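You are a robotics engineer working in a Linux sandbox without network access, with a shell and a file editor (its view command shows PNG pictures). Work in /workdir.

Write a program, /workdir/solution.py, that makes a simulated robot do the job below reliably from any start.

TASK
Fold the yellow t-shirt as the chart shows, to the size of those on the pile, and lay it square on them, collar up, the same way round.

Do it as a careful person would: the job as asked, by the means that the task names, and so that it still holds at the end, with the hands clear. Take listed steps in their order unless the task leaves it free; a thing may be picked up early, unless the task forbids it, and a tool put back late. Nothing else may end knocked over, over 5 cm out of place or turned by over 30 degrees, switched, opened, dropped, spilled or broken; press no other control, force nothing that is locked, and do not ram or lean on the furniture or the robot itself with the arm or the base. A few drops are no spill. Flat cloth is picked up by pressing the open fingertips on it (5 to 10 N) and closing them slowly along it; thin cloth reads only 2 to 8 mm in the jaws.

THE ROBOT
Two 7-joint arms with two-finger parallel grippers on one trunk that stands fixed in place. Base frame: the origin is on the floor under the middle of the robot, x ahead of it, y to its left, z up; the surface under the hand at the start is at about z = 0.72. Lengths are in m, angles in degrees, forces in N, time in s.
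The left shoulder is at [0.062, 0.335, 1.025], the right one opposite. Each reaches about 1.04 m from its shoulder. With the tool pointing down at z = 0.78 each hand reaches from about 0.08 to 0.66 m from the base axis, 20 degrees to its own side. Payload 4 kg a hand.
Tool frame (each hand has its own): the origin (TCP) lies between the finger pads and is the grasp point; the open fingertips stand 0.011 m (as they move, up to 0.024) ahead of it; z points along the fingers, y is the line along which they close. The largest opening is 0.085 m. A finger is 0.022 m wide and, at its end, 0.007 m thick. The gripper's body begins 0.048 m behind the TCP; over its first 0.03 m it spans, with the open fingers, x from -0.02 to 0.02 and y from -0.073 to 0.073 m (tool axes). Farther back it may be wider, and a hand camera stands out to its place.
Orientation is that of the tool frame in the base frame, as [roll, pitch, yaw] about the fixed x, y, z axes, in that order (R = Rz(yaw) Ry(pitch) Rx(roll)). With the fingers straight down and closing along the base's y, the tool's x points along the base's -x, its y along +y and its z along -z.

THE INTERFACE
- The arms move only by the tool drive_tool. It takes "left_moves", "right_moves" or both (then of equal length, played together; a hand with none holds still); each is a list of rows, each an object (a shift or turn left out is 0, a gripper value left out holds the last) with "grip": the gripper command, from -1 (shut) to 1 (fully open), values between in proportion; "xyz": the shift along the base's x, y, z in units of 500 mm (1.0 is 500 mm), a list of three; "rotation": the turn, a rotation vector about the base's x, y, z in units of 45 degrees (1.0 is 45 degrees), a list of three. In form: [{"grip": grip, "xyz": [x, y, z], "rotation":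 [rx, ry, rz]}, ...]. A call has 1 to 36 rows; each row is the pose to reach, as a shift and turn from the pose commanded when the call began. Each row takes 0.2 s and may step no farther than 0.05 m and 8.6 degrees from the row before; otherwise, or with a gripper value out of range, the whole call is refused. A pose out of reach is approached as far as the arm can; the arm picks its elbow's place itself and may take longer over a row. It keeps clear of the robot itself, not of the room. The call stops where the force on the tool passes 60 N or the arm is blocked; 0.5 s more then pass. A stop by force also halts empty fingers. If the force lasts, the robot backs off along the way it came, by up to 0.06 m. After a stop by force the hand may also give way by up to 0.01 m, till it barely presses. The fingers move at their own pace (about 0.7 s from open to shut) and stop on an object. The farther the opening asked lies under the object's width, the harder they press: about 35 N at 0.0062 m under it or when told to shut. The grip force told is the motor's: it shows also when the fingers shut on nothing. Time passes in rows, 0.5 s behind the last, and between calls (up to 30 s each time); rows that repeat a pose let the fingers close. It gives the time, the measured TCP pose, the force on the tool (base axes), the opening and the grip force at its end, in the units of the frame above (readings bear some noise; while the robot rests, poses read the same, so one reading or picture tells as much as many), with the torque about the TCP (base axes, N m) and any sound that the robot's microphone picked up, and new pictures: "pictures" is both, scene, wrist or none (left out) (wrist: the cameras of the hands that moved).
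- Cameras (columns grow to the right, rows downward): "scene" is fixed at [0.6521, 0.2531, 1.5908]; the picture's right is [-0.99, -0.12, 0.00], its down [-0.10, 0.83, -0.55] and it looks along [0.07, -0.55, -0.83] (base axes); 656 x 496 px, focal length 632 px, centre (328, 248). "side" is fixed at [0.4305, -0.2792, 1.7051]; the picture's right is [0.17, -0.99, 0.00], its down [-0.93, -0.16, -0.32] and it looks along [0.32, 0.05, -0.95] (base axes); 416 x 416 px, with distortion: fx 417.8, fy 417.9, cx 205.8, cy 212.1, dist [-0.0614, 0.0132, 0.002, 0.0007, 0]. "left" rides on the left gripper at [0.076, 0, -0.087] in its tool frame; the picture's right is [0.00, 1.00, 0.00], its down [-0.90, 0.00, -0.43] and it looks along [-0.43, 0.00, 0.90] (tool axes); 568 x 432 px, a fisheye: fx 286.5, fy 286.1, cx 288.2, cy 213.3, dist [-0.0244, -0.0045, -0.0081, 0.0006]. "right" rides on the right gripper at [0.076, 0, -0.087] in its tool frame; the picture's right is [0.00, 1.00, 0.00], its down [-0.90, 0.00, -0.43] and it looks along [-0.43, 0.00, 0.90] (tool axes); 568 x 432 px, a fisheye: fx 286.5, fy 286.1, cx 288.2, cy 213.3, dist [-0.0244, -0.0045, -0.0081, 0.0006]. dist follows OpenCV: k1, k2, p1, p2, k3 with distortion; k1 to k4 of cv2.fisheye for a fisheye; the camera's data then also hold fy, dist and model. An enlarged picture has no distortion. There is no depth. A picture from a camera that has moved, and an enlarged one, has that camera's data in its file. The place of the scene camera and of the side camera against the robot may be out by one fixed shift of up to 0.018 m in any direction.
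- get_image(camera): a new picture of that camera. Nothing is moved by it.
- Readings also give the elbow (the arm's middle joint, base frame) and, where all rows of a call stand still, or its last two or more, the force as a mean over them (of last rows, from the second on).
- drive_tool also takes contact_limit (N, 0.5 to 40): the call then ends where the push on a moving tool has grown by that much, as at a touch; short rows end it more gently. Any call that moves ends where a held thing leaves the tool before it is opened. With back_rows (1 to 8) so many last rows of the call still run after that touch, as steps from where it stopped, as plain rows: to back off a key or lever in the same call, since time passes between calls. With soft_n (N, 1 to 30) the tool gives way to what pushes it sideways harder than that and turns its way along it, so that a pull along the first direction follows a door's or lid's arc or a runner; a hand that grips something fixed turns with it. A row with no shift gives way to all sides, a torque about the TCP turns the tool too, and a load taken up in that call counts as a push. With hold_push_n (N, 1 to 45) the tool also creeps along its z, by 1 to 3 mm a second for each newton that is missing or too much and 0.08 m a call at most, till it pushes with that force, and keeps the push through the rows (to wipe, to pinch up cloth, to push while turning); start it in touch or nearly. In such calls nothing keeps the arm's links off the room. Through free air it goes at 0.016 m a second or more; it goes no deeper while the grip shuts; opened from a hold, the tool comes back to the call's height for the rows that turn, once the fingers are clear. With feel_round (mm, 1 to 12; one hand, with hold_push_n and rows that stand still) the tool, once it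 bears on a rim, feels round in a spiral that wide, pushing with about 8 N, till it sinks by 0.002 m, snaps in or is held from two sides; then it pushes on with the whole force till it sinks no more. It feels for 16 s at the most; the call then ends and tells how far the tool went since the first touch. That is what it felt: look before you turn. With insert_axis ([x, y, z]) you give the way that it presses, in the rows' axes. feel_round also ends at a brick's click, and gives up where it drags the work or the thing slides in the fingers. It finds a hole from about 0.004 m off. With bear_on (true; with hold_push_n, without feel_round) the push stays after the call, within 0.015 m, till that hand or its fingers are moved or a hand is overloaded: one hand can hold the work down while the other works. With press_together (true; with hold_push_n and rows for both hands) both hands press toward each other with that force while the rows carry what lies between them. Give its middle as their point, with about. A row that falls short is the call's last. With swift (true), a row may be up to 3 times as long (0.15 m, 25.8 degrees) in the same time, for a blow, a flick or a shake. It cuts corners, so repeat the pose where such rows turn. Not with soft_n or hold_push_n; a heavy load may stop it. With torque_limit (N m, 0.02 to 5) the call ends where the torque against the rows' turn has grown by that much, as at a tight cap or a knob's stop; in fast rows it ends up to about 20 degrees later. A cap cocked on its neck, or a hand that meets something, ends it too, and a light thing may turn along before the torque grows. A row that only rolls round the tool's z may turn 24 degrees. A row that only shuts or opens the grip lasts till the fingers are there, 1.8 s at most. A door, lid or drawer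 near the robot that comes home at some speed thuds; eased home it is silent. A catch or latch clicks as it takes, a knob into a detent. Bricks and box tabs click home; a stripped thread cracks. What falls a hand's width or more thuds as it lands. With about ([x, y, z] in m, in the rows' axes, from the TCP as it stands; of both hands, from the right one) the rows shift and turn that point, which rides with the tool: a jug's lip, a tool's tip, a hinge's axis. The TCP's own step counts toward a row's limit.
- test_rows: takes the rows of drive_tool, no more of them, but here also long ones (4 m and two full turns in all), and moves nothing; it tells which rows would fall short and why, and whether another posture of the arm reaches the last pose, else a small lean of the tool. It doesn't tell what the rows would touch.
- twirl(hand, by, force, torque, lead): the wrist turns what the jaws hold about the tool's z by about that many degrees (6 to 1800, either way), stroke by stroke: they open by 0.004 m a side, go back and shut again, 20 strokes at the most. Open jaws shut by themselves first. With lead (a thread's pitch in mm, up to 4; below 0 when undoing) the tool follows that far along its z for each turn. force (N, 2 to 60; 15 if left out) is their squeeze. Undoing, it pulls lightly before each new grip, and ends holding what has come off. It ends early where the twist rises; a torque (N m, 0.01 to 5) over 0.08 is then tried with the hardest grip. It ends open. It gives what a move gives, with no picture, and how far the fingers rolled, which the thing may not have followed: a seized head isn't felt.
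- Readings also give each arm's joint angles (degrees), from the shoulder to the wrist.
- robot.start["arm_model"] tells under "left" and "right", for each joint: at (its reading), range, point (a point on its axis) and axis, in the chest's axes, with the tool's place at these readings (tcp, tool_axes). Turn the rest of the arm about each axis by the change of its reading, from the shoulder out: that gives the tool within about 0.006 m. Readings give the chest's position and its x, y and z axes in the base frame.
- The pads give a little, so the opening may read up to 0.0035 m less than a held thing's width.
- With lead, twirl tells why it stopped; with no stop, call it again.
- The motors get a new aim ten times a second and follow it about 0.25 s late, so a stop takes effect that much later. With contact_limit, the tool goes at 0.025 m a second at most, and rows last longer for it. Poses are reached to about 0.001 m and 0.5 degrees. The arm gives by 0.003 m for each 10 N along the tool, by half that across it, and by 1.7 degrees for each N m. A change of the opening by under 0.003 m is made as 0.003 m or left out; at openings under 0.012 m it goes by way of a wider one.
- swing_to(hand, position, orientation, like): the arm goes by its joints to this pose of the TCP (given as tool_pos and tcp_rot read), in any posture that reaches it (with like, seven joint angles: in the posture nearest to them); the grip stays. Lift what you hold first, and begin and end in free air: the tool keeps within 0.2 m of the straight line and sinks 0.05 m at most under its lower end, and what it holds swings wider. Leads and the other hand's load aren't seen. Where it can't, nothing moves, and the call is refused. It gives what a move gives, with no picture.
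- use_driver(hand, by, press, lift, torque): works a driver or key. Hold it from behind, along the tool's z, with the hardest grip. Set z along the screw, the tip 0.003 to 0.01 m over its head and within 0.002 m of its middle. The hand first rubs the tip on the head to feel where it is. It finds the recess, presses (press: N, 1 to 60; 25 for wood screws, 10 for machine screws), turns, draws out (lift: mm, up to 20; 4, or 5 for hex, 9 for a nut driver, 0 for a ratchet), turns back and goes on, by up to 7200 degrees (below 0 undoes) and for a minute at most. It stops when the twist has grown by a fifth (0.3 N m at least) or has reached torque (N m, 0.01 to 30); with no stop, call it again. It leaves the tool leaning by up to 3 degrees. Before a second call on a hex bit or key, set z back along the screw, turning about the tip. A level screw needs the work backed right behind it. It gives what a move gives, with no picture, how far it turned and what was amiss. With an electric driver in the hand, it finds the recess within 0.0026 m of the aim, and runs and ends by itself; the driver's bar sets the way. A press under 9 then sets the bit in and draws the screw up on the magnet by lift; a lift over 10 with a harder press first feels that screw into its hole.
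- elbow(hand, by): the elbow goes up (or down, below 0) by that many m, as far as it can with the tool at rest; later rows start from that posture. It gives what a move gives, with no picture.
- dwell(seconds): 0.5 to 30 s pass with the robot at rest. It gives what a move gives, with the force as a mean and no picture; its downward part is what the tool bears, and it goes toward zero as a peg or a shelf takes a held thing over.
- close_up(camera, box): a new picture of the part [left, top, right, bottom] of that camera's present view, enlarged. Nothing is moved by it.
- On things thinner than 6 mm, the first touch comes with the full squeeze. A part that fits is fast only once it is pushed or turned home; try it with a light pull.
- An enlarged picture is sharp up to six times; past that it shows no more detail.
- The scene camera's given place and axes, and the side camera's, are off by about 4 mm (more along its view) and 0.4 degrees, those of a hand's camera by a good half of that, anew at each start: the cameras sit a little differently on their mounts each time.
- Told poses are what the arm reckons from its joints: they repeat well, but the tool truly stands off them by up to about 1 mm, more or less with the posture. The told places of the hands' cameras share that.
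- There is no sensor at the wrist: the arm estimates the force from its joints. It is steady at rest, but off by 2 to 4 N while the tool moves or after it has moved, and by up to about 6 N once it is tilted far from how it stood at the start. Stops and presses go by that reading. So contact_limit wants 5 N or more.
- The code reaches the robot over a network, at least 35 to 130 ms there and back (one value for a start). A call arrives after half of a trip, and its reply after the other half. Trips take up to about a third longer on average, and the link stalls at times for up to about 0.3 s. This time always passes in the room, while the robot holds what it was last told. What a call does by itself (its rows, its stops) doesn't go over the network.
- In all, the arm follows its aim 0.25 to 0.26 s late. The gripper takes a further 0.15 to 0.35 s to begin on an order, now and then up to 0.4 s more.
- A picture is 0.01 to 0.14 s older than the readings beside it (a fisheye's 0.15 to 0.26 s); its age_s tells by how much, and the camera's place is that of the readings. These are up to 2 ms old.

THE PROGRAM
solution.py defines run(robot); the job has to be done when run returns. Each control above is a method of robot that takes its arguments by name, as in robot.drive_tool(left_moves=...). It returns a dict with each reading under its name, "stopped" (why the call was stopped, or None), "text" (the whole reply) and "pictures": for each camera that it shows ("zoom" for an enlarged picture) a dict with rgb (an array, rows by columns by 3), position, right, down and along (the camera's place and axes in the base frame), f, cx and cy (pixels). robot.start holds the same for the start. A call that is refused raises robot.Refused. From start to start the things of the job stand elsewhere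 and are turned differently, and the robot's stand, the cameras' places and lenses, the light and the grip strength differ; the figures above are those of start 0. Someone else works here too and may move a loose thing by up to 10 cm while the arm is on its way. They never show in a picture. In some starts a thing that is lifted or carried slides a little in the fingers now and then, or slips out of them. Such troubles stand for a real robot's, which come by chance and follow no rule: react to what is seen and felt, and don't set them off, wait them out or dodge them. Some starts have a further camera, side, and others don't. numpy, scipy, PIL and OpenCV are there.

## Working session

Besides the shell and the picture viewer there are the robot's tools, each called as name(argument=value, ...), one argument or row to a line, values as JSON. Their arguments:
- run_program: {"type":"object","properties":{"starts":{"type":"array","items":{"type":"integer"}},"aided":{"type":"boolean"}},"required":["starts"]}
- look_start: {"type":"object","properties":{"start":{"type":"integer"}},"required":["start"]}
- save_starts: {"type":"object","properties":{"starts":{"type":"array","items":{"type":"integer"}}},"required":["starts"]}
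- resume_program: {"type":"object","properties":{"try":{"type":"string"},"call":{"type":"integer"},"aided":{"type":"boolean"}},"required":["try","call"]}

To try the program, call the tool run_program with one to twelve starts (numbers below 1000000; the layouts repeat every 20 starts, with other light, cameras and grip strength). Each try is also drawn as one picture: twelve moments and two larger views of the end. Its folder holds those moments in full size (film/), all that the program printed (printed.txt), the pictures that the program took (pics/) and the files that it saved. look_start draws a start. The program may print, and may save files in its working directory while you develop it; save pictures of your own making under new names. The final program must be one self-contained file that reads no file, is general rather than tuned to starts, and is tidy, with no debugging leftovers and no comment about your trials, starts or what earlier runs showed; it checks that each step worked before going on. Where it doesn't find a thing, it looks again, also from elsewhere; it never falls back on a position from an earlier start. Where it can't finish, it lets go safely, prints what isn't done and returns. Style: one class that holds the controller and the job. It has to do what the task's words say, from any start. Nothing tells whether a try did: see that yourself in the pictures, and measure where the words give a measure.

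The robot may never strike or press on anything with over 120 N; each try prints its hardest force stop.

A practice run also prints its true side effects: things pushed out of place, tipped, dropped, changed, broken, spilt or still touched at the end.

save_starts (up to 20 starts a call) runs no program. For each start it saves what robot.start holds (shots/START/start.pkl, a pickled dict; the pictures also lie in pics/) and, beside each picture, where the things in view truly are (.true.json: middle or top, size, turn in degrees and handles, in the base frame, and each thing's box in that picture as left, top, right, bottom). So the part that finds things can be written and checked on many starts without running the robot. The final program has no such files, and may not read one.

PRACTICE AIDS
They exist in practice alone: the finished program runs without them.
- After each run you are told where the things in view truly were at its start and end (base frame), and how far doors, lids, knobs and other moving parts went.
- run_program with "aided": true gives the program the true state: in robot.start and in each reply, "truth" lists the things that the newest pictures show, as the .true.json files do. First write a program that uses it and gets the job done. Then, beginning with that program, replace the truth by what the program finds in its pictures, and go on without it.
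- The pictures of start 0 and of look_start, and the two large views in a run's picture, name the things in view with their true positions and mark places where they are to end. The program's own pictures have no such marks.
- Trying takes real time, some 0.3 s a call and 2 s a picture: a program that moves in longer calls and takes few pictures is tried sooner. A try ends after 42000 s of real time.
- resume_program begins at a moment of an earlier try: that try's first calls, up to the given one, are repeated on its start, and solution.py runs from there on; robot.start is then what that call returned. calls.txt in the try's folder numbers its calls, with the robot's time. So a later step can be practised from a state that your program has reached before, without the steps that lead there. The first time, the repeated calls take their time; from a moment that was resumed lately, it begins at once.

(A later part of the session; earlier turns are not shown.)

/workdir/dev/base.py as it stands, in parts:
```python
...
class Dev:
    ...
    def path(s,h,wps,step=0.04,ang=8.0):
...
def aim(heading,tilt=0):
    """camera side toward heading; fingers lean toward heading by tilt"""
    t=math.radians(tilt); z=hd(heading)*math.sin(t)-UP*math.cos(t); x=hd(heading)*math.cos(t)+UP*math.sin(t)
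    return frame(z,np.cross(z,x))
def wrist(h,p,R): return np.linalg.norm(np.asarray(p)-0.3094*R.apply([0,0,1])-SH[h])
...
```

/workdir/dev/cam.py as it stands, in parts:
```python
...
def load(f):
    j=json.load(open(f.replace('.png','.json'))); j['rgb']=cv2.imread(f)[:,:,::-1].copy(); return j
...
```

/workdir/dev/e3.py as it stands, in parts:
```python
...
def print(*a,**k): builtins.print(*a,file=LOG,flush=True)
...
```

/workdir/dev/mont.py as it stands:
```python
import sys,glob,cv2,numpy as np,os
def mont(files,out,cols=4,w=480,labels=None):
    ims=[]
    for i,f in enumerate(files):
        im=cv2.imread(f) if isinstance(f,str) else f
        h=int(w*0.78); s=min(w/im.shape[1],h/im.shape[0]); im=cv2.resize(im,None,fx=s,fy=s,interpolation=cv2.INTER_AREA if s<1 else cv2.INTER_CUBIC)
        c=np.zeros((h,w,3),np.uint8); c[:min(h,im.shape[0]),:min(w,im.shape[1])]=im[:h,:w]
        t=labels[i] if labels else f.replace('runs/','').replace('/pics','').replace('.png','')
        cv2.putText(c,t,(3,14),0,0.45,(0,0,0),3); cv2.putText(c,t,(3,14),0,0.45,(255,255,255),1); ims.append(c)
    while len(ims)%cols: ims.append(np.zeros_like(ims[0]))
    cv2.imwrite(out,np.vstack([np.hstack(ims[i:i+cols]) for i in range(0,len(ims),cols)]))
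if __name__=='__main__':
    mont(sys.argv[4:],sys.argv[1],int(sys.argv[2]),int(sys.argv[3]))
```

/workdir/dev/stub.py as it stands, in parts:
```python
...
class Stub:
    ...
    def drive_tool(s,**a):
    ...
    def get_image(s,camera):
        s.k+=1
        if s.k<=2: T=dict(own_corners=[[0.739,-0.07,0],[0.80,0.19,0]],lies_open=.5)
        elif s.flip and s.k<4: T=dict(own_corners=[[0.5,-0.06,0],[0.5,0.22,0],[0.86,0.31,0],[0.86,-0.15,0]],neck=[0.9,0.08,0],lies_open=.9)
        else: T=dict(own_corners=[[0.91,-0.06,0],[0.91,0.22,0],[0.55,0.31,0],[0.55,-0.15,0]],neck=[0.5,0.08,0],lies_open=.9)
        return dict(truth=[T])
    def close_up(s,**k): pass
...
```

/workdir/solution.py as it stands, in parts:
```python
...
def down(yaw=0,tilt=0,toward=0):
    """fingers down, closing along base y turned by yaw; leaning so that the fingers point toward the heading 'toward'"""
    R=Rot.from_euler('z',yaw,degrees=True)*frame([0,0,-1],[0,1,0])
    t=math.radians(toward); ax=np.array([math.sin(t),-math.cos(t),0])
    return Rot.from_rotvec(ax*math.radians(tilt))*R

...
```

View /tmp/m.png

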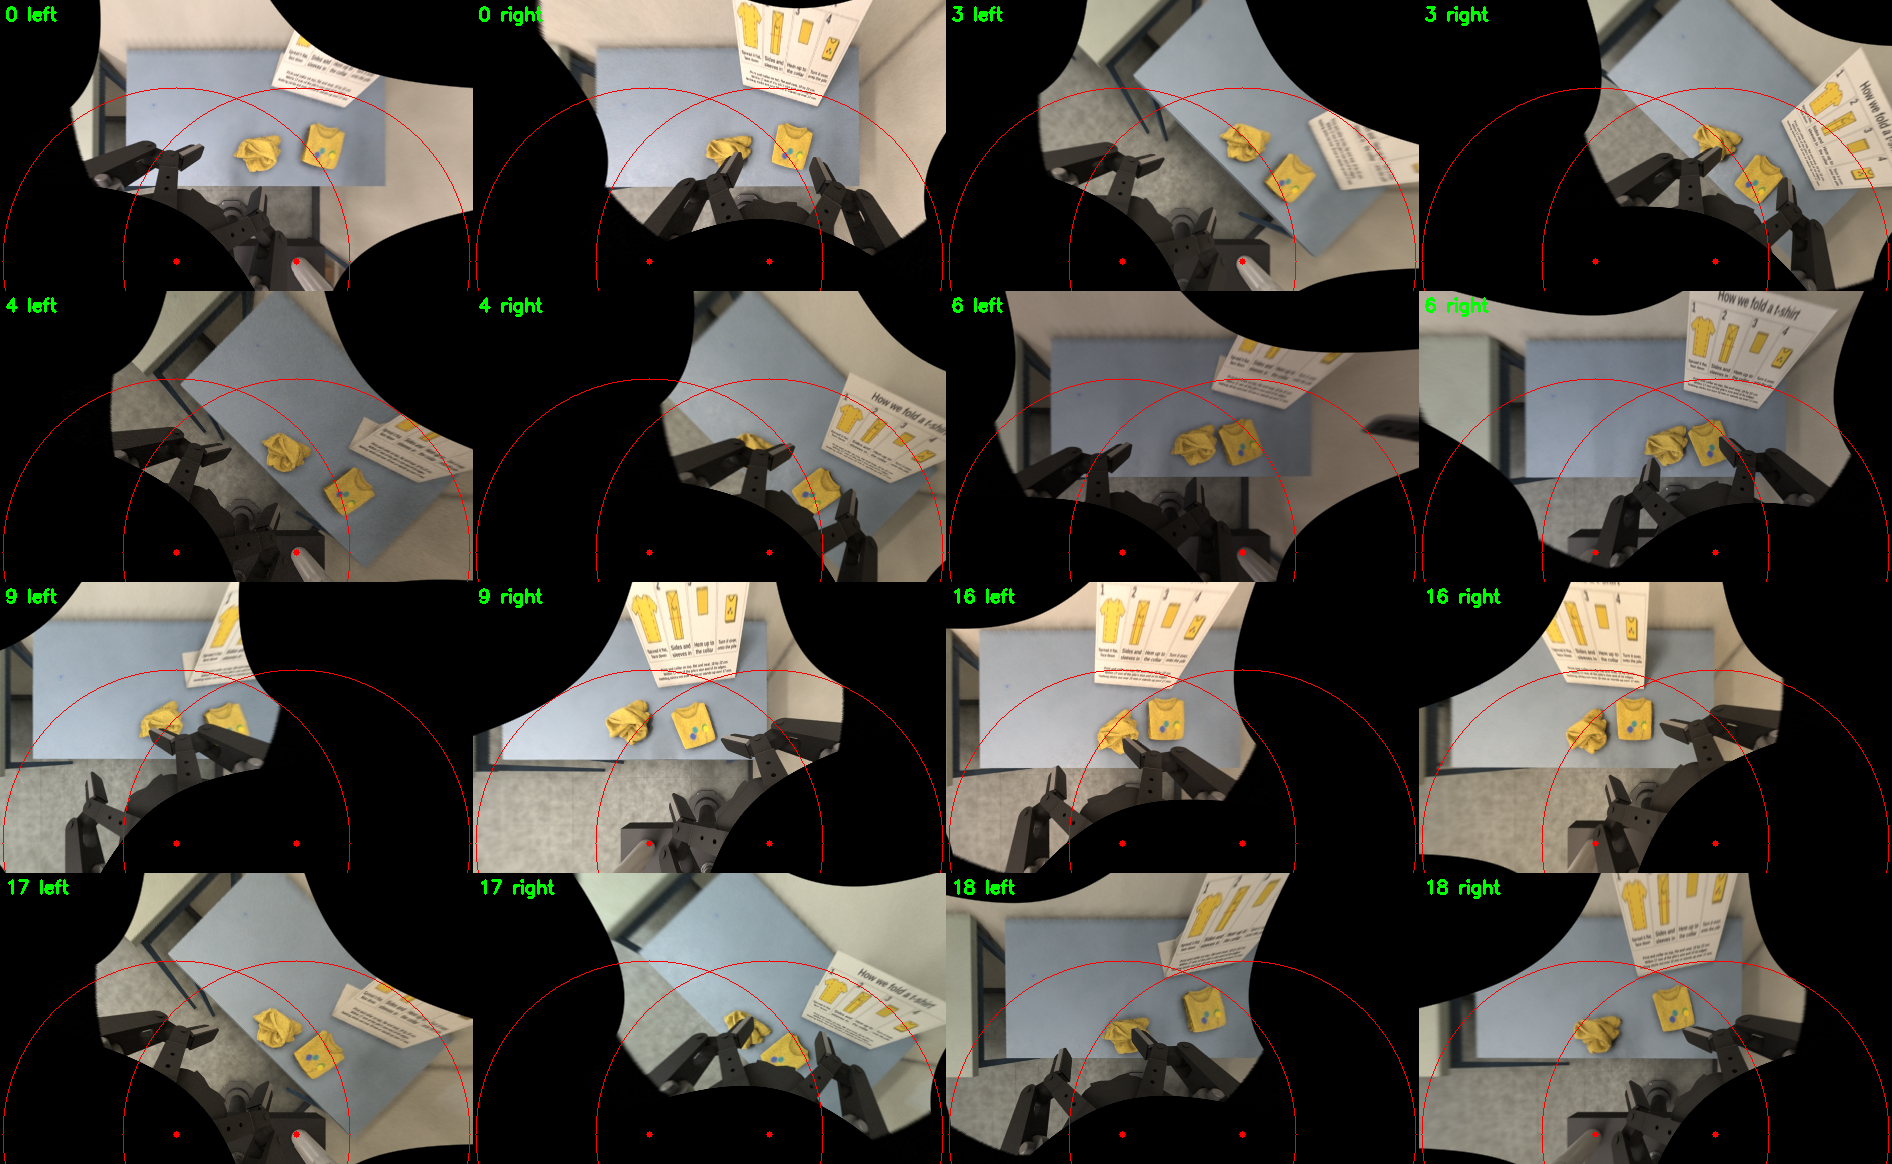

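```bash
cd /workdir; python - <<'E'
import json,glob
for s in range(20):
    T={}
    for f in glob.glob(f'shots/{s}/pics/*.true.json'):
        for t in json.load(open(f))['things']:
            T[(t['name'],tuple(t['centre']))]=t
    import pickle; st=pickle.load(open(f'shots/{s}/start.pkl','rb'))
    print(s,[(k[0][:6],k[1]) for k in T if 'shirt' in k[0]], st['left_tool_pos'],st['right_tool_pos'],st['left_joint angles'][6],st['right_joint angles'][6],st['left_tcp_rot'][2],st['right_tcp_rot'][2])
E
```

```text
0 [('yellow', (0.665, -0.122, 0.746)), ('folded', (0.693, -0.445, 0.751)), ('folded', (0.701, -0.457, 0.73))] [0.4557, 0.0553, 0.9758] [0.5175, -0.3621, 0.9832] 138.3 -140.8 179.9 -180.0
1 [('yellow', (0.603, -0.242, 0.746)), ('folded', (0.4, -0.53, 0.751)), ('folded', (0.409, -0.539, 0.73))] [0.375, -0.0263, 0.9792] [0.3641, -0.4748, 1.0785] 133.1 -152.1 180.0 180.0
2 [('yellow', (0.688, 0.31, 0.746))] [0.4918, 0.5154, 0.9902] [0.3759, 0.0209, 1.0513] -140.6 133.5 180.0 -180.0
3 [('yellow', (0.713, -0.34, 0.746)), ('folded', (0.521, -0.565, 0.751)), ('folded', (0.527, -0.577, 0.73))] [0.3759, 0.0089, 1.039] [0.474, -0.5181, 1.0361] 135.6 -141.3 -180.0 180.0
4 [('yellow', (0.606, -0.263, 0.746)), ('folded', (0.401, -0.587, 0.751)), ('folded', (0.397, -0.603, 0.73))] [0.3733, -0.0447, 1.0773] [0.4038, -0.5854, 0.9888] 130.6 -136.7 180.0 -179.7
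5 [('yellow', (0.684, -0.244, 0.746)), ('folded', (0.451, -0.47, 0.751)), ('folded', (0.455, -0.482, 0.73))] [0.3765, -0.0035, 0.9928] [0.4292, -0.4099, 1.0621] 131.9 -141.9 -179.9 -179.9
6 [('yellow', (0.654, -0.073, 0.746)), ('folded', (0.664, -0.294, 0.751)), ('folded', (0.677, -0.296, 0.73))] [0.4401, 0.1314, 1.0518] [0.5089, -0.1908, 1.041] 141.5 144.2 179.8 180.0
7 [('yellow', (0.659, 0.033, 0.746)), ('folded', (0.645, -0.344, 0.751)), ('folded', (0.656, -0.351, 0.73))] [0.5099, 0.1873, 0.9882] [0.5002, -0.2117, 1.0242] 145.4 139.1 -180.0 -179.9
8 [('yellow', (0.623, -0.043, 0.746)), ('folded', (0.698, -0.276, 0.751)), ('folded', (0.704, -0.285, 0.73))] [0.4923, 0.2307, 1.0677] [0.4762, -0.2632, 1.0732] 150.7 141.8 180.0 179.9
9 [('yellow', (0.721, 0.411, 0.746))] [0.4434, 0.6037, 1.054] [0.3753, 0.0254, 1.0688] -134.6 131.8 179.9 -179.9
10 [('yellow', (0.685, -0.051, 0.746)), ('folded', (0.672, -0.328, 0.751)), ('folded', (0.68, -0.341, 0.73))] [0.4998, 0.2124, 1.0507] [0.5033, -0.2052, 1.0366] 147.7 143.1 179.8 -180.0
11 [('yellow', (0.657, 0.228, 0.746)), ('folded', (0.713, -0.107, 0.751))] [0.5508, 0.5124, 0.9761] [0.3741, -0.0385, 1.0347] -141.1 135.5 180.0 -180.0
12 [('yellow', (0.721, 0.219, 0.746)), ('folded', (0.724, -0.128, 0.751))] [0.4734, 0.3754, 1.0621] [0.4479, -0.1049, 1.0828] -148.7 142.0 179.7 179.7
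13 [('yellow', (0.693, -0.232, 0.746)), ('folded', (0.453, -0.515, 0.751)), ('folded', (0.449, -0.53, 0.73))] [0.3756, -0.0204, 1.0721] [0.4292, -0.4344, 1.0578] 135.5 -138.5 -180.0 -179.9
14 [('yellow', (0.652, 0.41, 0.746)), ('folded', (0.703, 0.064, 0.751)), ('folded', (0.706, 0.057, 0.73))] [0.4782, 0.5471, 1.0479] [0.375, 0.0314, 1.0087] -135.5 130.8 180.0 179.9
15 [('yellow', (0.653, 0.385, 0.746))] [0.42, 0.5882, 0.9815] [0.3718, 0.0575, 1.067] -136.3 129.8 180.0 180.0
16 [('yellow', (0.67, 0.355, 0.746)), ('folded', (0.738, 0.114, 0.751)), ('folded', (0.748, 0.106, 0.73))] [0.4365, 0.4828, 1.0738] [0.4538, 0.074, 1.0341] -142.9 135.8 180.0 -180.0
17 [('yellow', (0.638, -0.212, 0.746)), ('folded', (0.499, -0.426, 0.751)), ('folded', (0.494, -0.442, 0.73))] [0.3765, 0.0014, 0.9778] [0.5318, -0.4283, 1.0383] 131.2 -142.4 -179.9 -179.9
18 [('yellow', (0.61, 0.299, 0.746))] [0.4509, 0.4393, 1.0853] [0.3751, -0.0329, 1.0189] -147.2 134.9 180.0 -180.0
19 [('yellow', (0.653, 0.205, 0.746)), ('folded', (0.621, -0.153, 0.751)), ('folded', (0.634, -0.158, 0.73))] [0.4232, 0.3421, 1.0642] [0.534, -0.0992, 0.9934] 136.4 141.1 -179.9 180.0
```

```bash
mkdir -p /workdir/src && cd /workdir && cat > src/00_head.py <<'E'
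"""Spread a crumpled t-shirt, fold it as the chart shows and lay it on the pile."""
import math
from collections import namedtuple

import cv2
import numpy as np
from scipy import ndimage, optimize
from scipy.spatial.transform import Rotation

TABLE_Z = 0.72
HANDS = ("left", "right")
SIDE = {"left": 1, "right": -1}
OTHER = {"left": "right", "right": "left"}
SHOULDER = {"left": np.array([0.06, 0.33, 1.025]), "right": np.array([0.06, -0.33, 1.025])}
WRIST_TO_TCP = 0.3094
WRIST_RANGE = (0.29, 0.70)
CAMERA_ON_TOOL = np.array([0.076, 0.0, -0.087])
CAMERA_TILT = 25.4
WIDE = 0.085
UP = np.array([0.0, 0.0, 1.0])

# A hand's pose: the point between its fingertips, its orientation, its opening,
# and the longest step of a row on the way there.
Pose = namedtuple("Pose", "tip rot width step", defaults=(0.045,))


class Setback(Exception):
    """A step did not work; the shirt has to be looked at afresh."""


def unit(v):
    v = np.asarray(v, float)
    return v / np.linalg.norm(v)


def along(angle):
    return np.array([math.cos(math.radians(angle)), math.sin(math.radians(angle))])


def angle_of(v):
    return math.degrees(math.atan2(v[1], v[0]))


def wrap(angle):
    return (angle + 180) % 360 - 180


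def left_of(v):
    return np.array([-v[1], v[0]])


def above(xy, height):
    return np.array([xy[0], xy[1], TABLE_Z + height])


def lean(heading, tilt=0.0, roll=0.0):
    """Fingers down, then leaning out toward the heading; unrolled, the camera faces that way too."""
    return Rotation.from_euler("ZYZ", [heading + 180, tilt - 180, roll], degrees=True) * Rotation.from_euler("z", 0)


def finger_lead(width):
    """How far the fingertips stand ahead of the TCP at this opening."""
    return float(np.interp(width, [0, 0.02, 0.04, 0.06, WIDE], [0.0239, 0.0237, 0.0225, 0.0188, 0.011]))


def tcp_of(pose):
    return pose.tip - pose.rot.apply(UP) * finger_lead(pose.width)


def blend(a, b, f):
    turn = Rotation.from_rotvec((b.rot * a.rot.inv()).as_rotvec() * f)
    return Pose(a.tip + (b.tip - a.tip) * f, turn * a.rot, a.width + (b.width - a.width) * f)


def bearing(hand, point):
    return angle_of(np.asarray(point)[:2] - SHOULDER[hand][:2])


def wrist_span(hand, tip, heading, tilt):
    """Distance from the shoulder to the wrist."""
    t = math.radians(tilt)
    fingers = np.append(along(heading) * math.sin(t), -math.cos(t))
    return np.linalg.norm(tip - fingers * (WRIST_TO_TCP + finger_lead(0)) - SHOULDER[hand])


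def tilt_for(hand, tip, heading, wish=0, most=100):
    """The tilt nearest to the wish at which the hand gets to this point, or None."""
    for tilt in sorted(range(-20, most + 1, 2), key=lambda t: abs(t - wish)):
        if WRIST_RANGE[0] <= wrist_span(hand, tip, heading, tilt) <= WRIST_RANGE[1]:
            return tilt
    return None
E
python - <<'E'
exec(open('/workdir/src/00_head.py').read())
import sys; sys.path.insert(0,'/workdir/dev')
import base
for h,t in((0,0),(30,20),(-50,70)):
    print(base.aim(h,t).as_matrix().round(2).tolist()); print(Rotation.from_euler("ZYX",[h,-t,180],degrees=True).as_matrix().round(2).tolist())
E
```

```text
[[1.0, 0.0, 0.0], [0.0, -1.0, 0.0], [0.0, 0.0, -1.0]]
[[1.0, 0.0, 0.0], [0.0, -1.0, -0.0], [0.0, 0.0, -1.0]]
[[0.81, 0.5, 0.3], [0.47, -0.87, 0.17], [0.34, -0.0, -0.94]]
[[0.81, 0.5, 0.3], [0.47, -0.87, 0.17], [0.34, 0.0, -0.94]]
[[0.22, -0.77, 0.6], [-0.26, -0.64, -0.72], [0.94, -0.0, -0.34]]
[[0.22, -0.77, 0.6], [-0.26, -0.64, -0.72], [0.94, 0.0, -0.34]]
```

```bash
cd /workdir && python - <<'E'
s=open('src/00_head.py').read()
s=s.replace('''    return Rotation.from_euler("ZYZ", [heading + 180, tilt - 180, roll], degrees=True) * Rotation.from_euler("z", 0)''','''    return Rotation.from_euler("ZYX", [heading, -tilt, 180], degrees=True) * Rotation.from_euler("z", roll, degrees=True)''')
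open('src/00_head.py','w').write(s)
E
cat > src/20_motion.py <<'E'


class ShirtFolder:
    def __init__(self, robot):
        self.robot = robot
        self.reply = robot.start
        self.aim = {hand: self.measured(hand, WIDE) for hand in HANDS}

    # ---- moving the arms ----

    def measured(self, hand, width):
        rot = Rotation.from_euler("xyz", self.reply[hand + "_tcp_rot"], degrees=True)
        return Pose(np.array(self.reply[hand + "_tool_pos"]) + rot.apply(UP) * finger_lead(width), rot, width)

    def drive(self, rows, **options):
        """Send rows of poses; True if they all ran and the hands got to the last."""
        moves = {}
        for hand, poses in rows.items():
            start = self.aim[hand]
            moves[hand + "_moves"] = [
                {"grip": float(np.clip(2 * pose.width / WIDE - 1, -1, 1)),
                 "xyz": ((tcp_of(pose) - tcp_of(start)) / 0.5).tolist(),
                 "rotation": ((pose.rot * start.rot.inv()).as_rotvec() / (math.pi / 4)).tolist()}
                for pose in poses]
        self.reply = self.robot.drive_tool(**moves, **options)
        arrived = not self.reply["stopped"]
        for hand, poses in rows.items():
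            got = self.measured(hand, poses[-1].width)
            arrived &= np.linalg.norm(got.tip - poses[-1].tip) < 0.012
            arrived &= (got.rot * poses[-1].rot.inv()).magnitude() < 0.1
        for hand, poses in rows.items():
            self.aim[hand] = poses[-1] if arrived else self.measured(hand, poses[-1].width)
        return bool(arrived)

    def move(self, paths, **options):
        """Take the hands through their poses in step with each other."""
        rows = {hand: [] for hand in paths}
        last = {hand: self.aim[hand] for hand in paths}
        for i in range(max(len(path) for path in paths.values())):
            goal = {hand: path[min(i, len(path) - 1)] for hand, path in paths.items()}
            count = 1
            for hand in paths:
                a, b = last[hand], goal[hand]
                turn = (b.rot * a.rot.inv()).magnitude()
                sway = 0.024 * turn + 1.6 * abs(finger_lead(b.width) - finger_lead(a.width))
                way = np.linalg.norm(b.tip - a.tip)
                count = max(count, math.ceil(max(way / b.step, (way + sway) / 0.049, turn / 0.145) - 1e-6))
            for hand in paths:
                rows[hand] += [blend(last[hand], goal[hand], (k + 1) / count) for k in range(count)]
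            last = goal
        total = len(next(iter(rows.values())))
        return all(self.drive({hand: poses[i:i + 36] for hand, poses in rows.items()}, **options)
                   for i in range(0, total, 36))

    def face_outward(self):
        """Roll each hand to the middle of its wrist's range, where its camera faces away from the robot."""
        rows = {}
        for hand in HANDS:
            start = self.aim[hand]
            roll = -SIDE[hand] * self.reply[hand + "_joint angles"][6]
            rows[hand] = [start._replace(rot=start.rot * Rotation.from_euler("z", roll * k / 8, degrees=True))
                          for k in range(1, 9)]
        self.drive(rows)

    @staticmethod
    def camera_pose(position, heading, pitch):
        """The pose that puts a hand's camera here, looking pitch degrees up from straight down."""
        rot = lean(heading, pitch + CAMERA_TILT)
        return Pose(np.array(position) - rot.apply(CAMERA_ON_TOOL - UP * finger_lead(WIDE)), rot, WIDE)
E
cat > dev/devlog.py <<'E'


# ---------------- dev ----------------
import builtins,time,os,re,pickle
LOG=open('log.txt','w')
def log(*a): builtins.print(*a,file=LOG,flush=True)
def start_no(): return int(re.search(r'start(\d+)',os.getcwd()).group(1))
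def r3(a): return '('+','.join(('%.3f'%x).replace('0.','.',1) if abs(x)<1 else '%.3f'%x for x in np.ravel(a))+')'
def r0(a): return '('+','.join('%.0f'%x for x in np.ravel(a))+')'
_drive=ShirtFolder.drive
def drive(self,rows,**o):
    import inspect
    t0=time.time(); ok=_drive(self,rows,**o); r=self.reply
    who=[f.function for f in inspect.stack()[1:6] if f.function not in('move','<genexpr>','go','drive')][0]
    log('%s %dr %.0fs t=%.0f'%(who,len(next(iter(rows.values()))),time.time()-t0,r['clock']),*['%s%s F%s w%.1f J%s'%(h[0].upper(),r3(self.measured(h,rows[h][-1].width).tip),r0(r[h+'_ft_force']),r[h+'_grip_width']*1000,r0(r[h+'_joint angles'])) for h in rows])
    if not ok: log('  !!',[r3(p[-1].tip) for p in rows.values()],r['stopped'],'|',' '.join(l for l in r['text'].split('\n') if not l.startswith(('left_','right_','chest','clock','truth')))[:500])
    return ok
ShirtFolder.drive=drive
E
cat > dev/e4.py <<'E'

def run(robot):
    d=ShirtFolder(robot); d.face_outward()
    d.move({'left':[d.camera_pose([0.40,0.30,1.28],0,10)],'right':[d.camera_pose([0.36,-0.30,1.28],-15,10)]})
    T={}
    for h in HANDS:
        for t in robot.get_image(camera=h)['truth']: T[(t['name'],t['centre'][2])]=t
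    pile=max([t for k,t in T.items() if k[0].startswith('folded')],key=lambda t:t['centre'][2]); heap=[t for t in T.values() if 'lies_open' in t][0]
    log('PILE',pile); log('HEAP',heap); log('ALL',list(T.values()))
    c=np.array(pile['centre'][:2]); hp=np.array(heap['centre'][:2])
    b=bearing('right',c); bl=bearing('left',hp)
    d.move({'right':[d.camera_pose(above(c-0.11*along(b),0.40),b,6)]}); robot.close_up(camera='right',box=[154,30,414,260])
    d.move({'right':[d.camera_pose([0.36,-0.40,1.22],-15,10)],'left':[d.camera_pose(above(hp-0.16*along(bl),0.48),bl,10)]}); robot.close_up(camera='left',box=[134,10,434,260])
    yc=max(hp[1],c[1]+0.33,0.05); yc=min(yc,0.42)
    def at(h,x,z,wish):
        p=above([x,yc+SIDE[h]*0.125],z); hd=-SIDE[h]*20
        if tilt_for(h,p,hd,wish,84) is None: hd=bearing(h,p)
        t=tilt_for(h,p,hd,wish); return None if t is None else Pose(p,lean(hd,t),0.0)
    F=max(x for x in np.arange(0.7,0.96,0.01) if all(at(h,x,0.46,40) for h in HANDS)); log('yc',yc,'F',F)
    for x,z,w in((0.62,0.30,25),(F,0.46,40),(F,0.42,40),(F-0.2,0.24,40),(0.44,0.08,30),(0.55,0.25,20)):
        d.move({h:[at(h,x,z,w)] for h in HANDS})
    h='right' if c[1]<-0.0 else 'left'; o=OTHER[h]; s=1 if start_no()%2 else -1; u=along(pile['yaw']+90)
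    def rolled(xy,z,hd,wish,roll):
        p=above(xy,z); return Pose(p,lean(hd,tilt_for(h,p,hd,wish),roll),0.0)
    d.move({o:[Pose(above([0.45,SIDE[o]*0.60+(0.2 if o=='right' else 0)],0.33),lean(0,10),WIDE)],h:[rolled([0.5,yc],0.25,0,10,s*90)]})
    d.move({h:[rolled([0.5,yc],0.07,0,30,s*90)]})
    d.move({h:[rolled([0.55,yc],0.28,0,0,s*90),rolled([0.55,yc],0.29,0,0,0),rolled([0.55,yc],0.29,0,0,-s*90)]})
    d.move({h:[rolled(c+u*0.12,0.29,angle_of(u),30,-s*90)]})
    d.move({h:[rolled(c-u*0.11,0.08,angle_of(u),45,-s*90)]})
E
cat > dev/mk.sh <<'E'
#!/bin/bash
cd /workdir; cat src/[0-8]*.py dev/devlog.py "$@" > solution.py
E
dev/mk.sh dev/e4.py; python -c "import ast;ast.parse(open('/workdir/solution.py').read())"
```

```text
(no output)
```

run_program(
  starts=[0,1,2,3,4,5,6,7,8,9],
  aided=true,
)

```text
start 0: the program crashed; ended at 6 s after 4 calls; force stops 0; side effects: none; picture: runs/008_start0/film.png
truly, at the start (base frame, m): yellow t-shirt middle [0.665, -0.122, 0.746], its own corners (two of the hem, then the upper outer ends) [[0.681, -0.131, 0.721], [0.656, -0.069, 0.721], [0.64, -0.03, 0.725], [0.719, -0.205, 0.721]], the middle of its top edge [0.682, -0.008, 0.721], 24% lying open; folded yellow t-shirt middle [0.693, -0.445, 0.751], turned -105.0 degrees; folded yellow t-shirt middle [0.701, -0.457, 0.73], turned -107.0 degrees
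truly, at the end (base frame, m): yellow t-shirt middle [0.665, -0.122, 0.746], its own corners (two of the hem, then the upper outer ends) [[0.681, -0.131, 0.721], [0.656, -0.069, 0.721], [0.64, -0.03, 0.725], [0.719, -0.205, 0.721]], the middle of its top edge [0.682, -0.008, 0.721], 24% lying open
Traceback (most recent call last):
  File "solution.py", line 186, in run
    pile=max([t for k,t in T.items() if k[0].startswith('folded')],key=lambda t:t['centre'][2]); heap=[t for t in T.values() if 'lies_open' in t][0]
ValueError: max() iterable argument is empty

start 1: the program crashed; ended at 8 s after 4 calls; force stops 0; side effects: none; picture: runs/008_start1/film.png
truly, at the start (base frame, m): yellow t-shirt middle [0.603, -0.242, 0.746], its own corners (two of the hem, then the upper outer ends) [[0.61, -0.259, 0.721], [0.63, -0.195, 0.721], [0.642, -0.155, 0.725], [0.594, -0.34, 0.721]], the middle of its top edge [0.688, -0.164, 0.721], 24% lying open; folded yellow t-shirt middle [0.4, -0.53, 0.751], turned -118.0 degrees; folded yellow t-shirt middle [0.409, -0.539, 0.73], turned -121.0 degrees
truly, at the end (base frame, m): yellow t-shirt middle [0.603, -0.242, 0.746], its own corners (two of the hem, then the upper outer ends) [[0.61, -0.259, 0.721], [0.63, -0.195, 0.721], [0.642, -0.155, 0.725], [0.594, -0.34, 0.721]], the middle of its top edge [0.688, -0.164, 0.721], 24% lying open
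Traceback (most recent call last):
  File "solution.py", line 186, in run
    pile=max([t for k,t in T.items() if k[0].startswith('folded')],key=lambda t:t['centre'][2]); heap=[t for t in T.values() if 'lies_open' in t][0]
ValueError: max() iterable argument is empty

start 2: the program crashed; ended at 7 s after 4 calls; force stops 0; side effects: none; picture: runs/008_start2/film.png
truly, at the start (base frame, m): yellow t-shirt middle [0.688, 0.31, 0.746], its own corners (two of the hem, then the upper outer ends) [[0.704, 0.3, 0.721], [0.681, 0.363, 0.721], [0.666, 0.402, 0.725], [0.74, 0.226, 0.721]], the middle of its top edge [0.708, 0.423, 0.721], 24% lying open
truly, at the end (base frame, m): yellow t-shirt middle [0.688, 0.31, 0.746], its own corners (two of the hem, then the upper outer ends) [[0.704, 0.3, 0.721], [0.681, 0.363, 0.721], [0.666, 0.402, 0.725], [0.74, 0.226, 0.721]], the middle of its top edge [0.708, 0.423, 0.721], 24% lying open
Traceback (most recent call last):
  File "solution.py", line 186, in run
    pile=max([t for k,t in T.items() if k[0].startswith('folded')],key=lambda t:t['centre'][2]); heap=[t for t in T.values() if 'lies_open' in t][0]
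ValueError: max() iterable argument is empty

start 3: the program crashed; ended at 6 s after 4 calls; force stops 0; side effects: none; picture: runs/008_start3/film.png
truly, at the start (base frame, m): yellow t-shirt middle [0.713, -0.34, 0.746], its own corners (two of the hem, then the upper outer ends) [[0.724, -0.355, 0.721], [0.727, -0.288, 0.721], [0.729, -0.246, 0.725], [0.728, -0.437, 0.721]], the middle of its top edge [0.776, -0.243, 0.721], 24% lying open; folded yellow t-shirt middle [0.521, -0.565, 0.751], turned -130.0 degrees; folded yellow t-shirt middle [0.527, -0.577, 0.73], turned -133.0 degrees
truly, at the end (base frame, m): yellow t-shirt middle [0.713, -0.34, 0.746], its own corners (two of the hem, then the upper outer ends) [[0.724, -0.355, 0.721], [0.727, -0.288, 0.721], [0.729, -0.246, 0.725], [0.728, -0.437, 0.721]], the middle of its top edge [0.776, -0.243, 0.721], 24% lying open
Traceback (most recent call last):
  File "solution.py", line 186, in run
    pile=max([t for k,t in T.items() if k[0].startswith('folded')],key=lambda t:t['centre'][2]); heap=[t for t in T.values() if 'lies_open' in t][0]
ValueError: max() iterable argument is empty

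start 4: the program crashed; ended at 6 s after 4 calls; force stops 0; side effects: none; picture: runs/008_start4/film.png
truly, at the start (base frame, m): yellow t-shirt middle [0.606, -0.263, 0.746], its own corners (two of the hem, then the upper outer ends) [[0.614, -0.28, 0.721], [0.629, -0.215, 0.721], [0.638, -0.174, 0.725], [0.604, -0.362, 0.721]], the middle of its top edge [0.684, -0.179, 0.721], 24% lying open; folded yellow t-shirt middle [0.401, -0.587, 0.751], turned -145.0 degrees; folded yellow t-shirt middle [0.397, -0.603, 0.73], turned -147.0 degrees; folding chart middle [0.623, -0.838, 0.853], turned -117.0 degrees
truly, at the end (base frame, m): yellow t-shirt middle [0.606, -0.263, 0.746], its own corners (two of the hem, then the upper outer ends) [[0.614, -0.28, 0.721], [0.629, -0.215, 0.721], [0.638, -0.174, 0.725], [0.604, -0.362, 0.721]], the middle of its top edge [0.684, -0.179, 0.721], 24% lying open
Traceback (most recent call last):
  File "solution.py", line 186, in run
    pile=max([t for k,t in T.items() if k[0].startswith('folded')],key=lambda t:t['centre'][2]); heap=[t for t in T.values() if 'lies_open' in t][0]
ValueError: max() iterable argument is empty

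start 5: the program crashed; ended at 6 s after 4 calls; force stops 0; side effects: none; picture: runs/008_start5/film.png
truly, at the start (base frame, m): yellow t-shirt middle [0.684, -0.244, 0.746], its own corners (two of the hem, then the upper outer ends) [[0.689, -0.262, 0.721], [0.715, -0.2, 0.721], [0.73, -0.161, 0.725], [0.665, -0.341, 0.721]], the middle of its top edge [0.775, -0.174, 0.721], 24% lying open; folded yellow t-shirt middle [0.451, -0.47, 0.751], turned -133.0 degrees; folded yellow t-shirt middle [0.455, -0.482, 0.73], turned -135.0 degrees
truly, at the end (base frame, m): yellow t-shirt middle [0.684, -0.244, 0.746], its own corners (two of the hem, then the upper outer ends) [[0.689, -0.262, 0.721], [0.715, -0.2, 0.721], [0.73, -0.161, 0.725], [0.665, -0.341, 0.721]], the middle of its top edge [0.775, -0.174, 0.721], 24% lying open
Traceback (most recent call last):
  File "solution.py", line 186, in run
    pile=max([t for k,t in T.items() if k[0].startswith('folded')],key=lambda t:t['centre'][2]); heap=[t for t in T.values() if 'lies_open' in t][0]
ValueError: max() iterable argument is empty

start 6: the program crashed; ended at 6 s after 4 calls; force stops 0; side effects: none; picture: runs/008_start6/film.png
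truly, at the start (base frame, m): yellow t-shirt middle [0.654, -0.073, 0.746], its own corners (two of the hem, then the upper outer ends) [[0.672, -0.078, 0.721], [0.635, -0.023, 0.721], [0.611, 0.012, 0.725], [0.724, -0.143, 0.721]], the middle of its top edge [0.648, 0.042, 0.721], 24% lying open; folded yellow t-shirt middle [0.664, -0.294, 0.751], turned -70.0 degrees; folded yellow t-shirt middle [0.677, -0.296, 0.73], turned -72.0 degrees
truly, at the end (base frame, m): yellow t-shirt middle [0.654, -0.073, 0.746], its own corners (two of the hem, then the upper outer ends) [[0.672, -0.078, 0.721], [0.635, -0.023, 0.721], [0.611, 0.012, 0.725], [0.724, -0.143, 0.721]], the middle of its top edge [0.648, 0.042, 0.721], 24% lying open
Traceback (most recent call last):
  File "solution.py", line 186, in run
    pile=max([t for k,t in T.items() if k[0].startswith('folded')],key=lambda t:t['centre'][2]); heap=[t for t in T.values() if 'lies_open' in t][0]
ValueError: max() iterable argument is empty

start 7: the program crashed; ended at 6 s after 4 calls; force stops 0; side effects: none; picture: runs/008_start7/film.png
truly, at the start (base frame, m): yellow t-shirt middle [0.659, 0.033, 0.746], its own corners (two of the hem, then the upper outer ends) [[0.675, 0.024, 0.721], [0.651, 0.086, 0.721], [0.635, 0.125, 0.725], [0.712, -0.05, 0.721]], the middle of its top edge [0.676, 0.147, 0.721], 24% lying open; folded yellow t-shirt middle [0.645, -0.344, 0.751], turned -88.0 degrees; folded yellow t-shirt middle [0.656, -0.351, 0.73], turned -90.0 degrees
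truly, at the end (base frame, m): yellow t-shirt middle [0.659, 0.033, 0.746], its own corners (two of the hem, then the upper outer ends) [[0.675, 0.024, 0.721], [0.651, 0.086, 0.721], [0.635, 0.125, 0.725], [0.712, -0.05, 0.721]], the middle of its top edge [0.676, 0.147, 0.721], 24% lying open
Traceback (most recent call last):
  File "solution.py", line 186, in run
    pile=max([t for k,t in T.items() if k[0].startswith('folded')],key=lambda t:t['centre'][2]); heap=[t for t in T.values() if 'lies_open' in t][0]
ValueError: max() iterable argument is empty

start 8: the program crashed; ended at 6 s after 4 calls; force stops 0; side effects: none; picture: runs/008_start8/film.png
truly, at the start (base frame, m): yellow t-shirt middle [0.623, -0.043, 0.746], its own corners (two of the hem, then the upper outer ends) [[0.638, -0.055, 0.721], [0.621, 0.01, 0.721], [0.61, 0.051, 0.725], [0.666, -0.132, 0.721]], the middle of its top edge [0.653, 0.067, 0.721], 24% lying open; folded yellow t-shirt middle [0.698, -0.276, 0.751], turned -110.0 degrees; folded yellow t-shirt middle [0.704, -0.285, 0.73], turned -112.0 degrees
truly, at the end (base frame, m): yellow t-shirt middle [0.623, -0.043, 0.746], its own corners (two of the hem, then the upper outer ends) [[0.638, -0.055, 0.721], [0.621, 0.01, 0.721], [0.61, 0.051, 0.725], [0.666, -0.132, 0.721]], the middle of its top edge [0.653, 0.067, 0.721], 24% lying open
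Traceback (most recent call last):
  File "solution.py", line 186, in run
    pile=max([t for k,t in T.items() if k[0].startswith('folded')],key=lambda t:t['centre'][2]); heap=[t for t in T.values() if 'lies_open' in t][0]
ValueError: max() iterable argument is empty

start 9: the program crashed; ended at 7 s after 4 calls; force stops 0; side effects: none; picture: runs/008_start9/film.png
truly, at the start (base frame, m): yellow t-shirt middle [0.721, 0.411, 0.746], its own corners (two of the hem, then the upper outer ends) [[0.74, 0.409, 0.721], [0.693, 0.456, 0.721], [0.662, 0.486, 0.725], [0.803, 0.357, 0.721]], the middle of its top edge [0.692, 0.522, 0.721], 24% lying open
truly, at the end (base frame, m): yellow t-shirt middle [0.721, 0.411, 0.746], its own corners (two of the hem, then the upper outer ends) [[0.74, 0.409, 0.721], [0.693, 0.456, 0.721], [0.662, 0.486, 0.725], [0.803, 0.357, 0.721]], the middle of its top edge [0.692, 0.522, 0.721], 24% lying open
Traceback (most recent call last):
  File "solution.py", line 186, in run
    pile=max([t for k,t in T.items() if k[0].startswith('folded')],key=lambda t:t['centre'][2]); heap=[t for t in T.values() if 'lies_open' in t][0]
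ValueError: max() iterable argument is empty
```

```bash
cd /workdir; cat runs/008_start0/log.txt runs/008_start9/log.txt; python dev/mont.py /tmp/m1.png 4 480 $(for s in 0 1 4 6 8 9; do ls runs/008_start$s/pics/003_left.png runs/008_start$s/pics/004_right.png; done)
```

```text
face_outward 8r 11s t=3 L(.455,.054,.964) F(-0,-0,-1) w85.0 J(66,33,53,86,-27,74,31) R(.517,-.363,.972) F(-2,-2,1) w85.0 J(-31,29,-42,88,20,71,-53)
run 8r 14s t=6 L(.395,.300,1.155) F(1,0,-0) w85.0 J(71,-30,27,113,39,70,-50) R(.355,-.299,1.156) F(-4,-2,1) w85.0 J(-32,-32,-26,112,-9,62,-8)
face_outward 8r 9s t=3 L(.443,.603,1.043) F(0,-1,0) w85.1 J(-66,31,-52,76,24,85,-30) R(.376,.025,1.057) F(2,-1,0) w85.1 J(80,28,54,75,-23,88,20)
run 9r 11s t=6 L(.406,.366,1.131) F(-1,0,1) w85.1 J(-75,-25,-38,108,-32,69,32) R(.357,-.219,1.131) F(2,1,1) w85.1 J(83,-19,26,109,35,78,-61)
  !! ['(.395,.300,1.156)', '(.355,-.299,1.156)'] stopped in row 9 (right hand): the arm was blocked (upper arm on something outside); the commanded pose is now the measured one | left joints allow a turn about the tool's z of: [250.0, -250.0] right joints allow a turn about the tool's z of: [130.0, -270.0] the right upper arm leant on something, up to 64 N hardest press of base, trunk or arm so far: 60 N stops so far: 1 stopped in row 9 (right hand): the arm was blocked (upper arm on something outside); the commanded pose is now the measured onels: cannot access 'runs/008_start0/pics/003_left.png': No such file or directory
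ls: cannot access 'runs/008_start0/pics/004_right.png': No such file or directory
ls: cannot access 'runs/008_start1/pics/003_left.png': No such file or directory
ls: cannot access 'runs/008_start1/pics/004_right.png': No such file or directory
ls: cannot access 'runs/008_start4/pics/003_left.png': No such file or directory
ls: cannot access 'runs/008_start4/pics/004_right.png': No such file or directory
ls: cannot access 'runs/008_start6/pics/003_left.png': No such file or directory
ls: cannot access 'runs/008_start6/pics/004_right.png': No such file or directory
ls: cannot access 'runs/008_start8/pics/003_left.png': No such file or directory
ls: cannot access 'runs/008_start8/pics/004_right.png': No such file or directory
ls: cannot access 'runs/008_start9/pics/003_left.png': No such file or directory
ls: cannot access 'runs/008_start9/pics/004_right.png': No such file or directory
Traceback (most recent call last):
  File "/workdir/dev/mont.py", line 13, in <module>
    mont(sys.argv[4:],sys.argv[1],int(sys.argv[2]),int(sys.argv[3]))
    ~~~~^^^^^^^^^^^^^^^^^^^^^^^^^^^^^^^^^^^^^^^^^^^^^^^^^^^^^^^^^^^^
  File "/workdir/dev/mont.py", line 11, in mont
    cv2.imwrite(out,np.vstack([np.hstack(ims[i:i+cols]) for i in range(0,len(ims),cols)]))
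                    ~~~~~~~~~^^^^^^^^^^^^^^^^^^^^^^^^^^^^^^^^^^^^^^^^^^^^^^^^^^^^^^^^^^^^
ValueError: need at least one array to concatenate
```

View /tmp/m1.png

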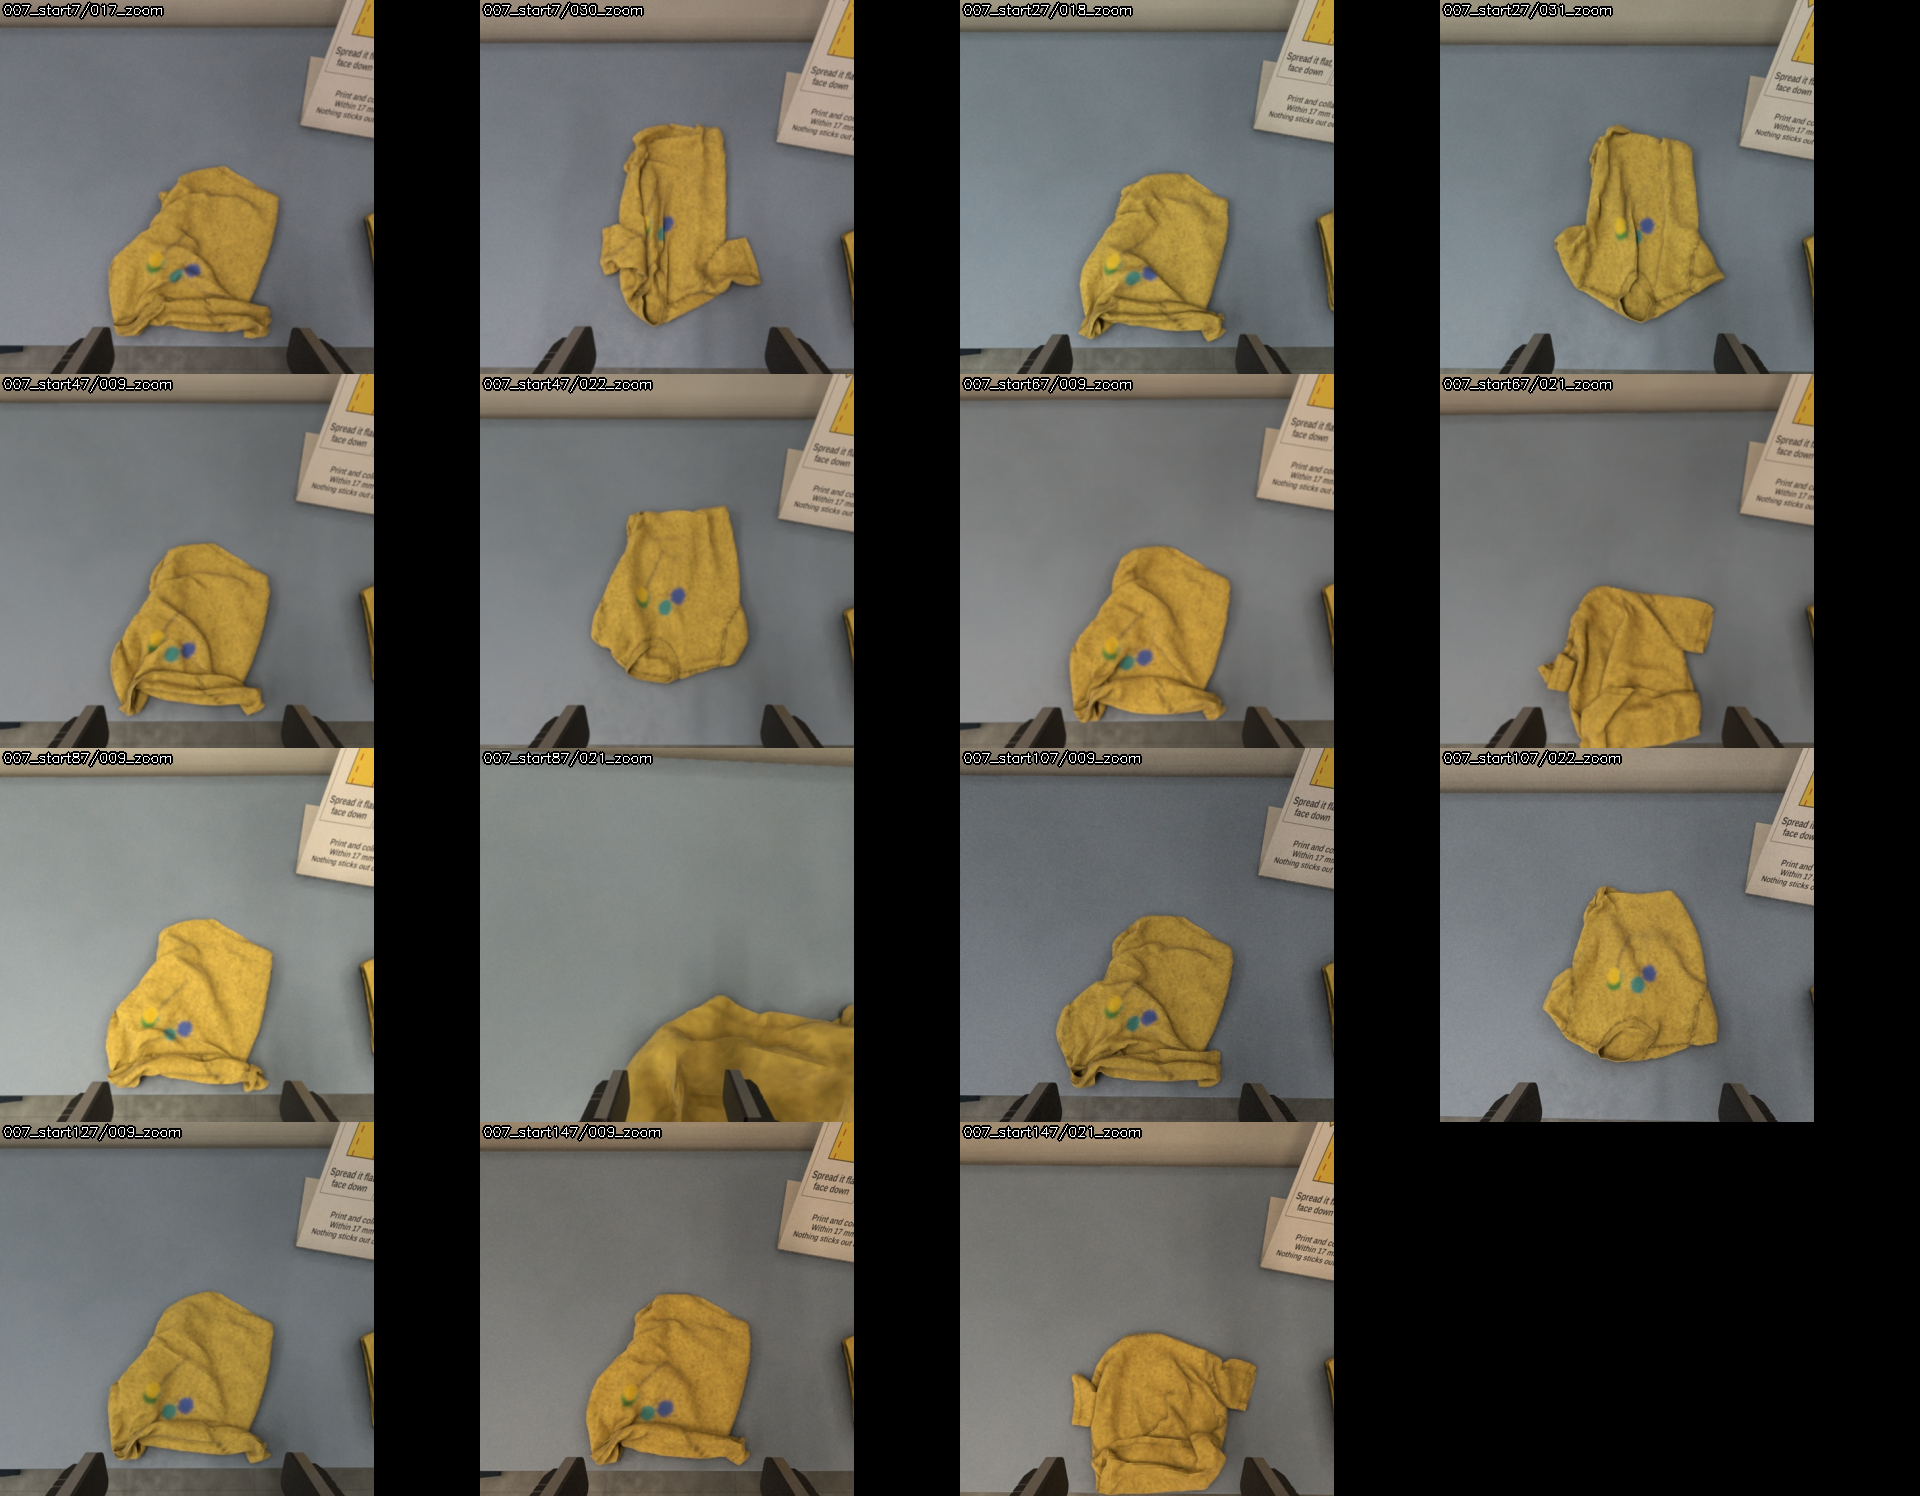

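```bash
cd /workdir; ls runs/008_start9/pics runs/008_start9/film; grep -l '!!' runs/008*/log.txt; python dev/mont.py /tmp/m1.png 3 560 runs/008_start9/film/11* runs/008_start9/pics/00[1-9]_right.png runs/008_start9/pics/000_scene.png runs/008_start0/pics/00[1-9]_right.png runs/008_start4/pics/00[1-9]_right.png runs/008_start2/pics/00[1-9]_right.png
```

```text
runs/008_start9/film:
00_0s.png
01_0s.png
02_0s.png
03_6s.png
04_6s.png
05_6s.png
06_6s.png
07_6s.png
08_6s.png
09_7s.png
10_7s.png
11_7s.png

runs/008_start9/pics:
000_left.json
000_left.png
000_right.json
000_right.png
000_scene.json
000_scene.png
000_side.json
000_side.png
004_left.json
004_left.png
005_right.json
005_right.png
runs/008_start9/log.txt
```

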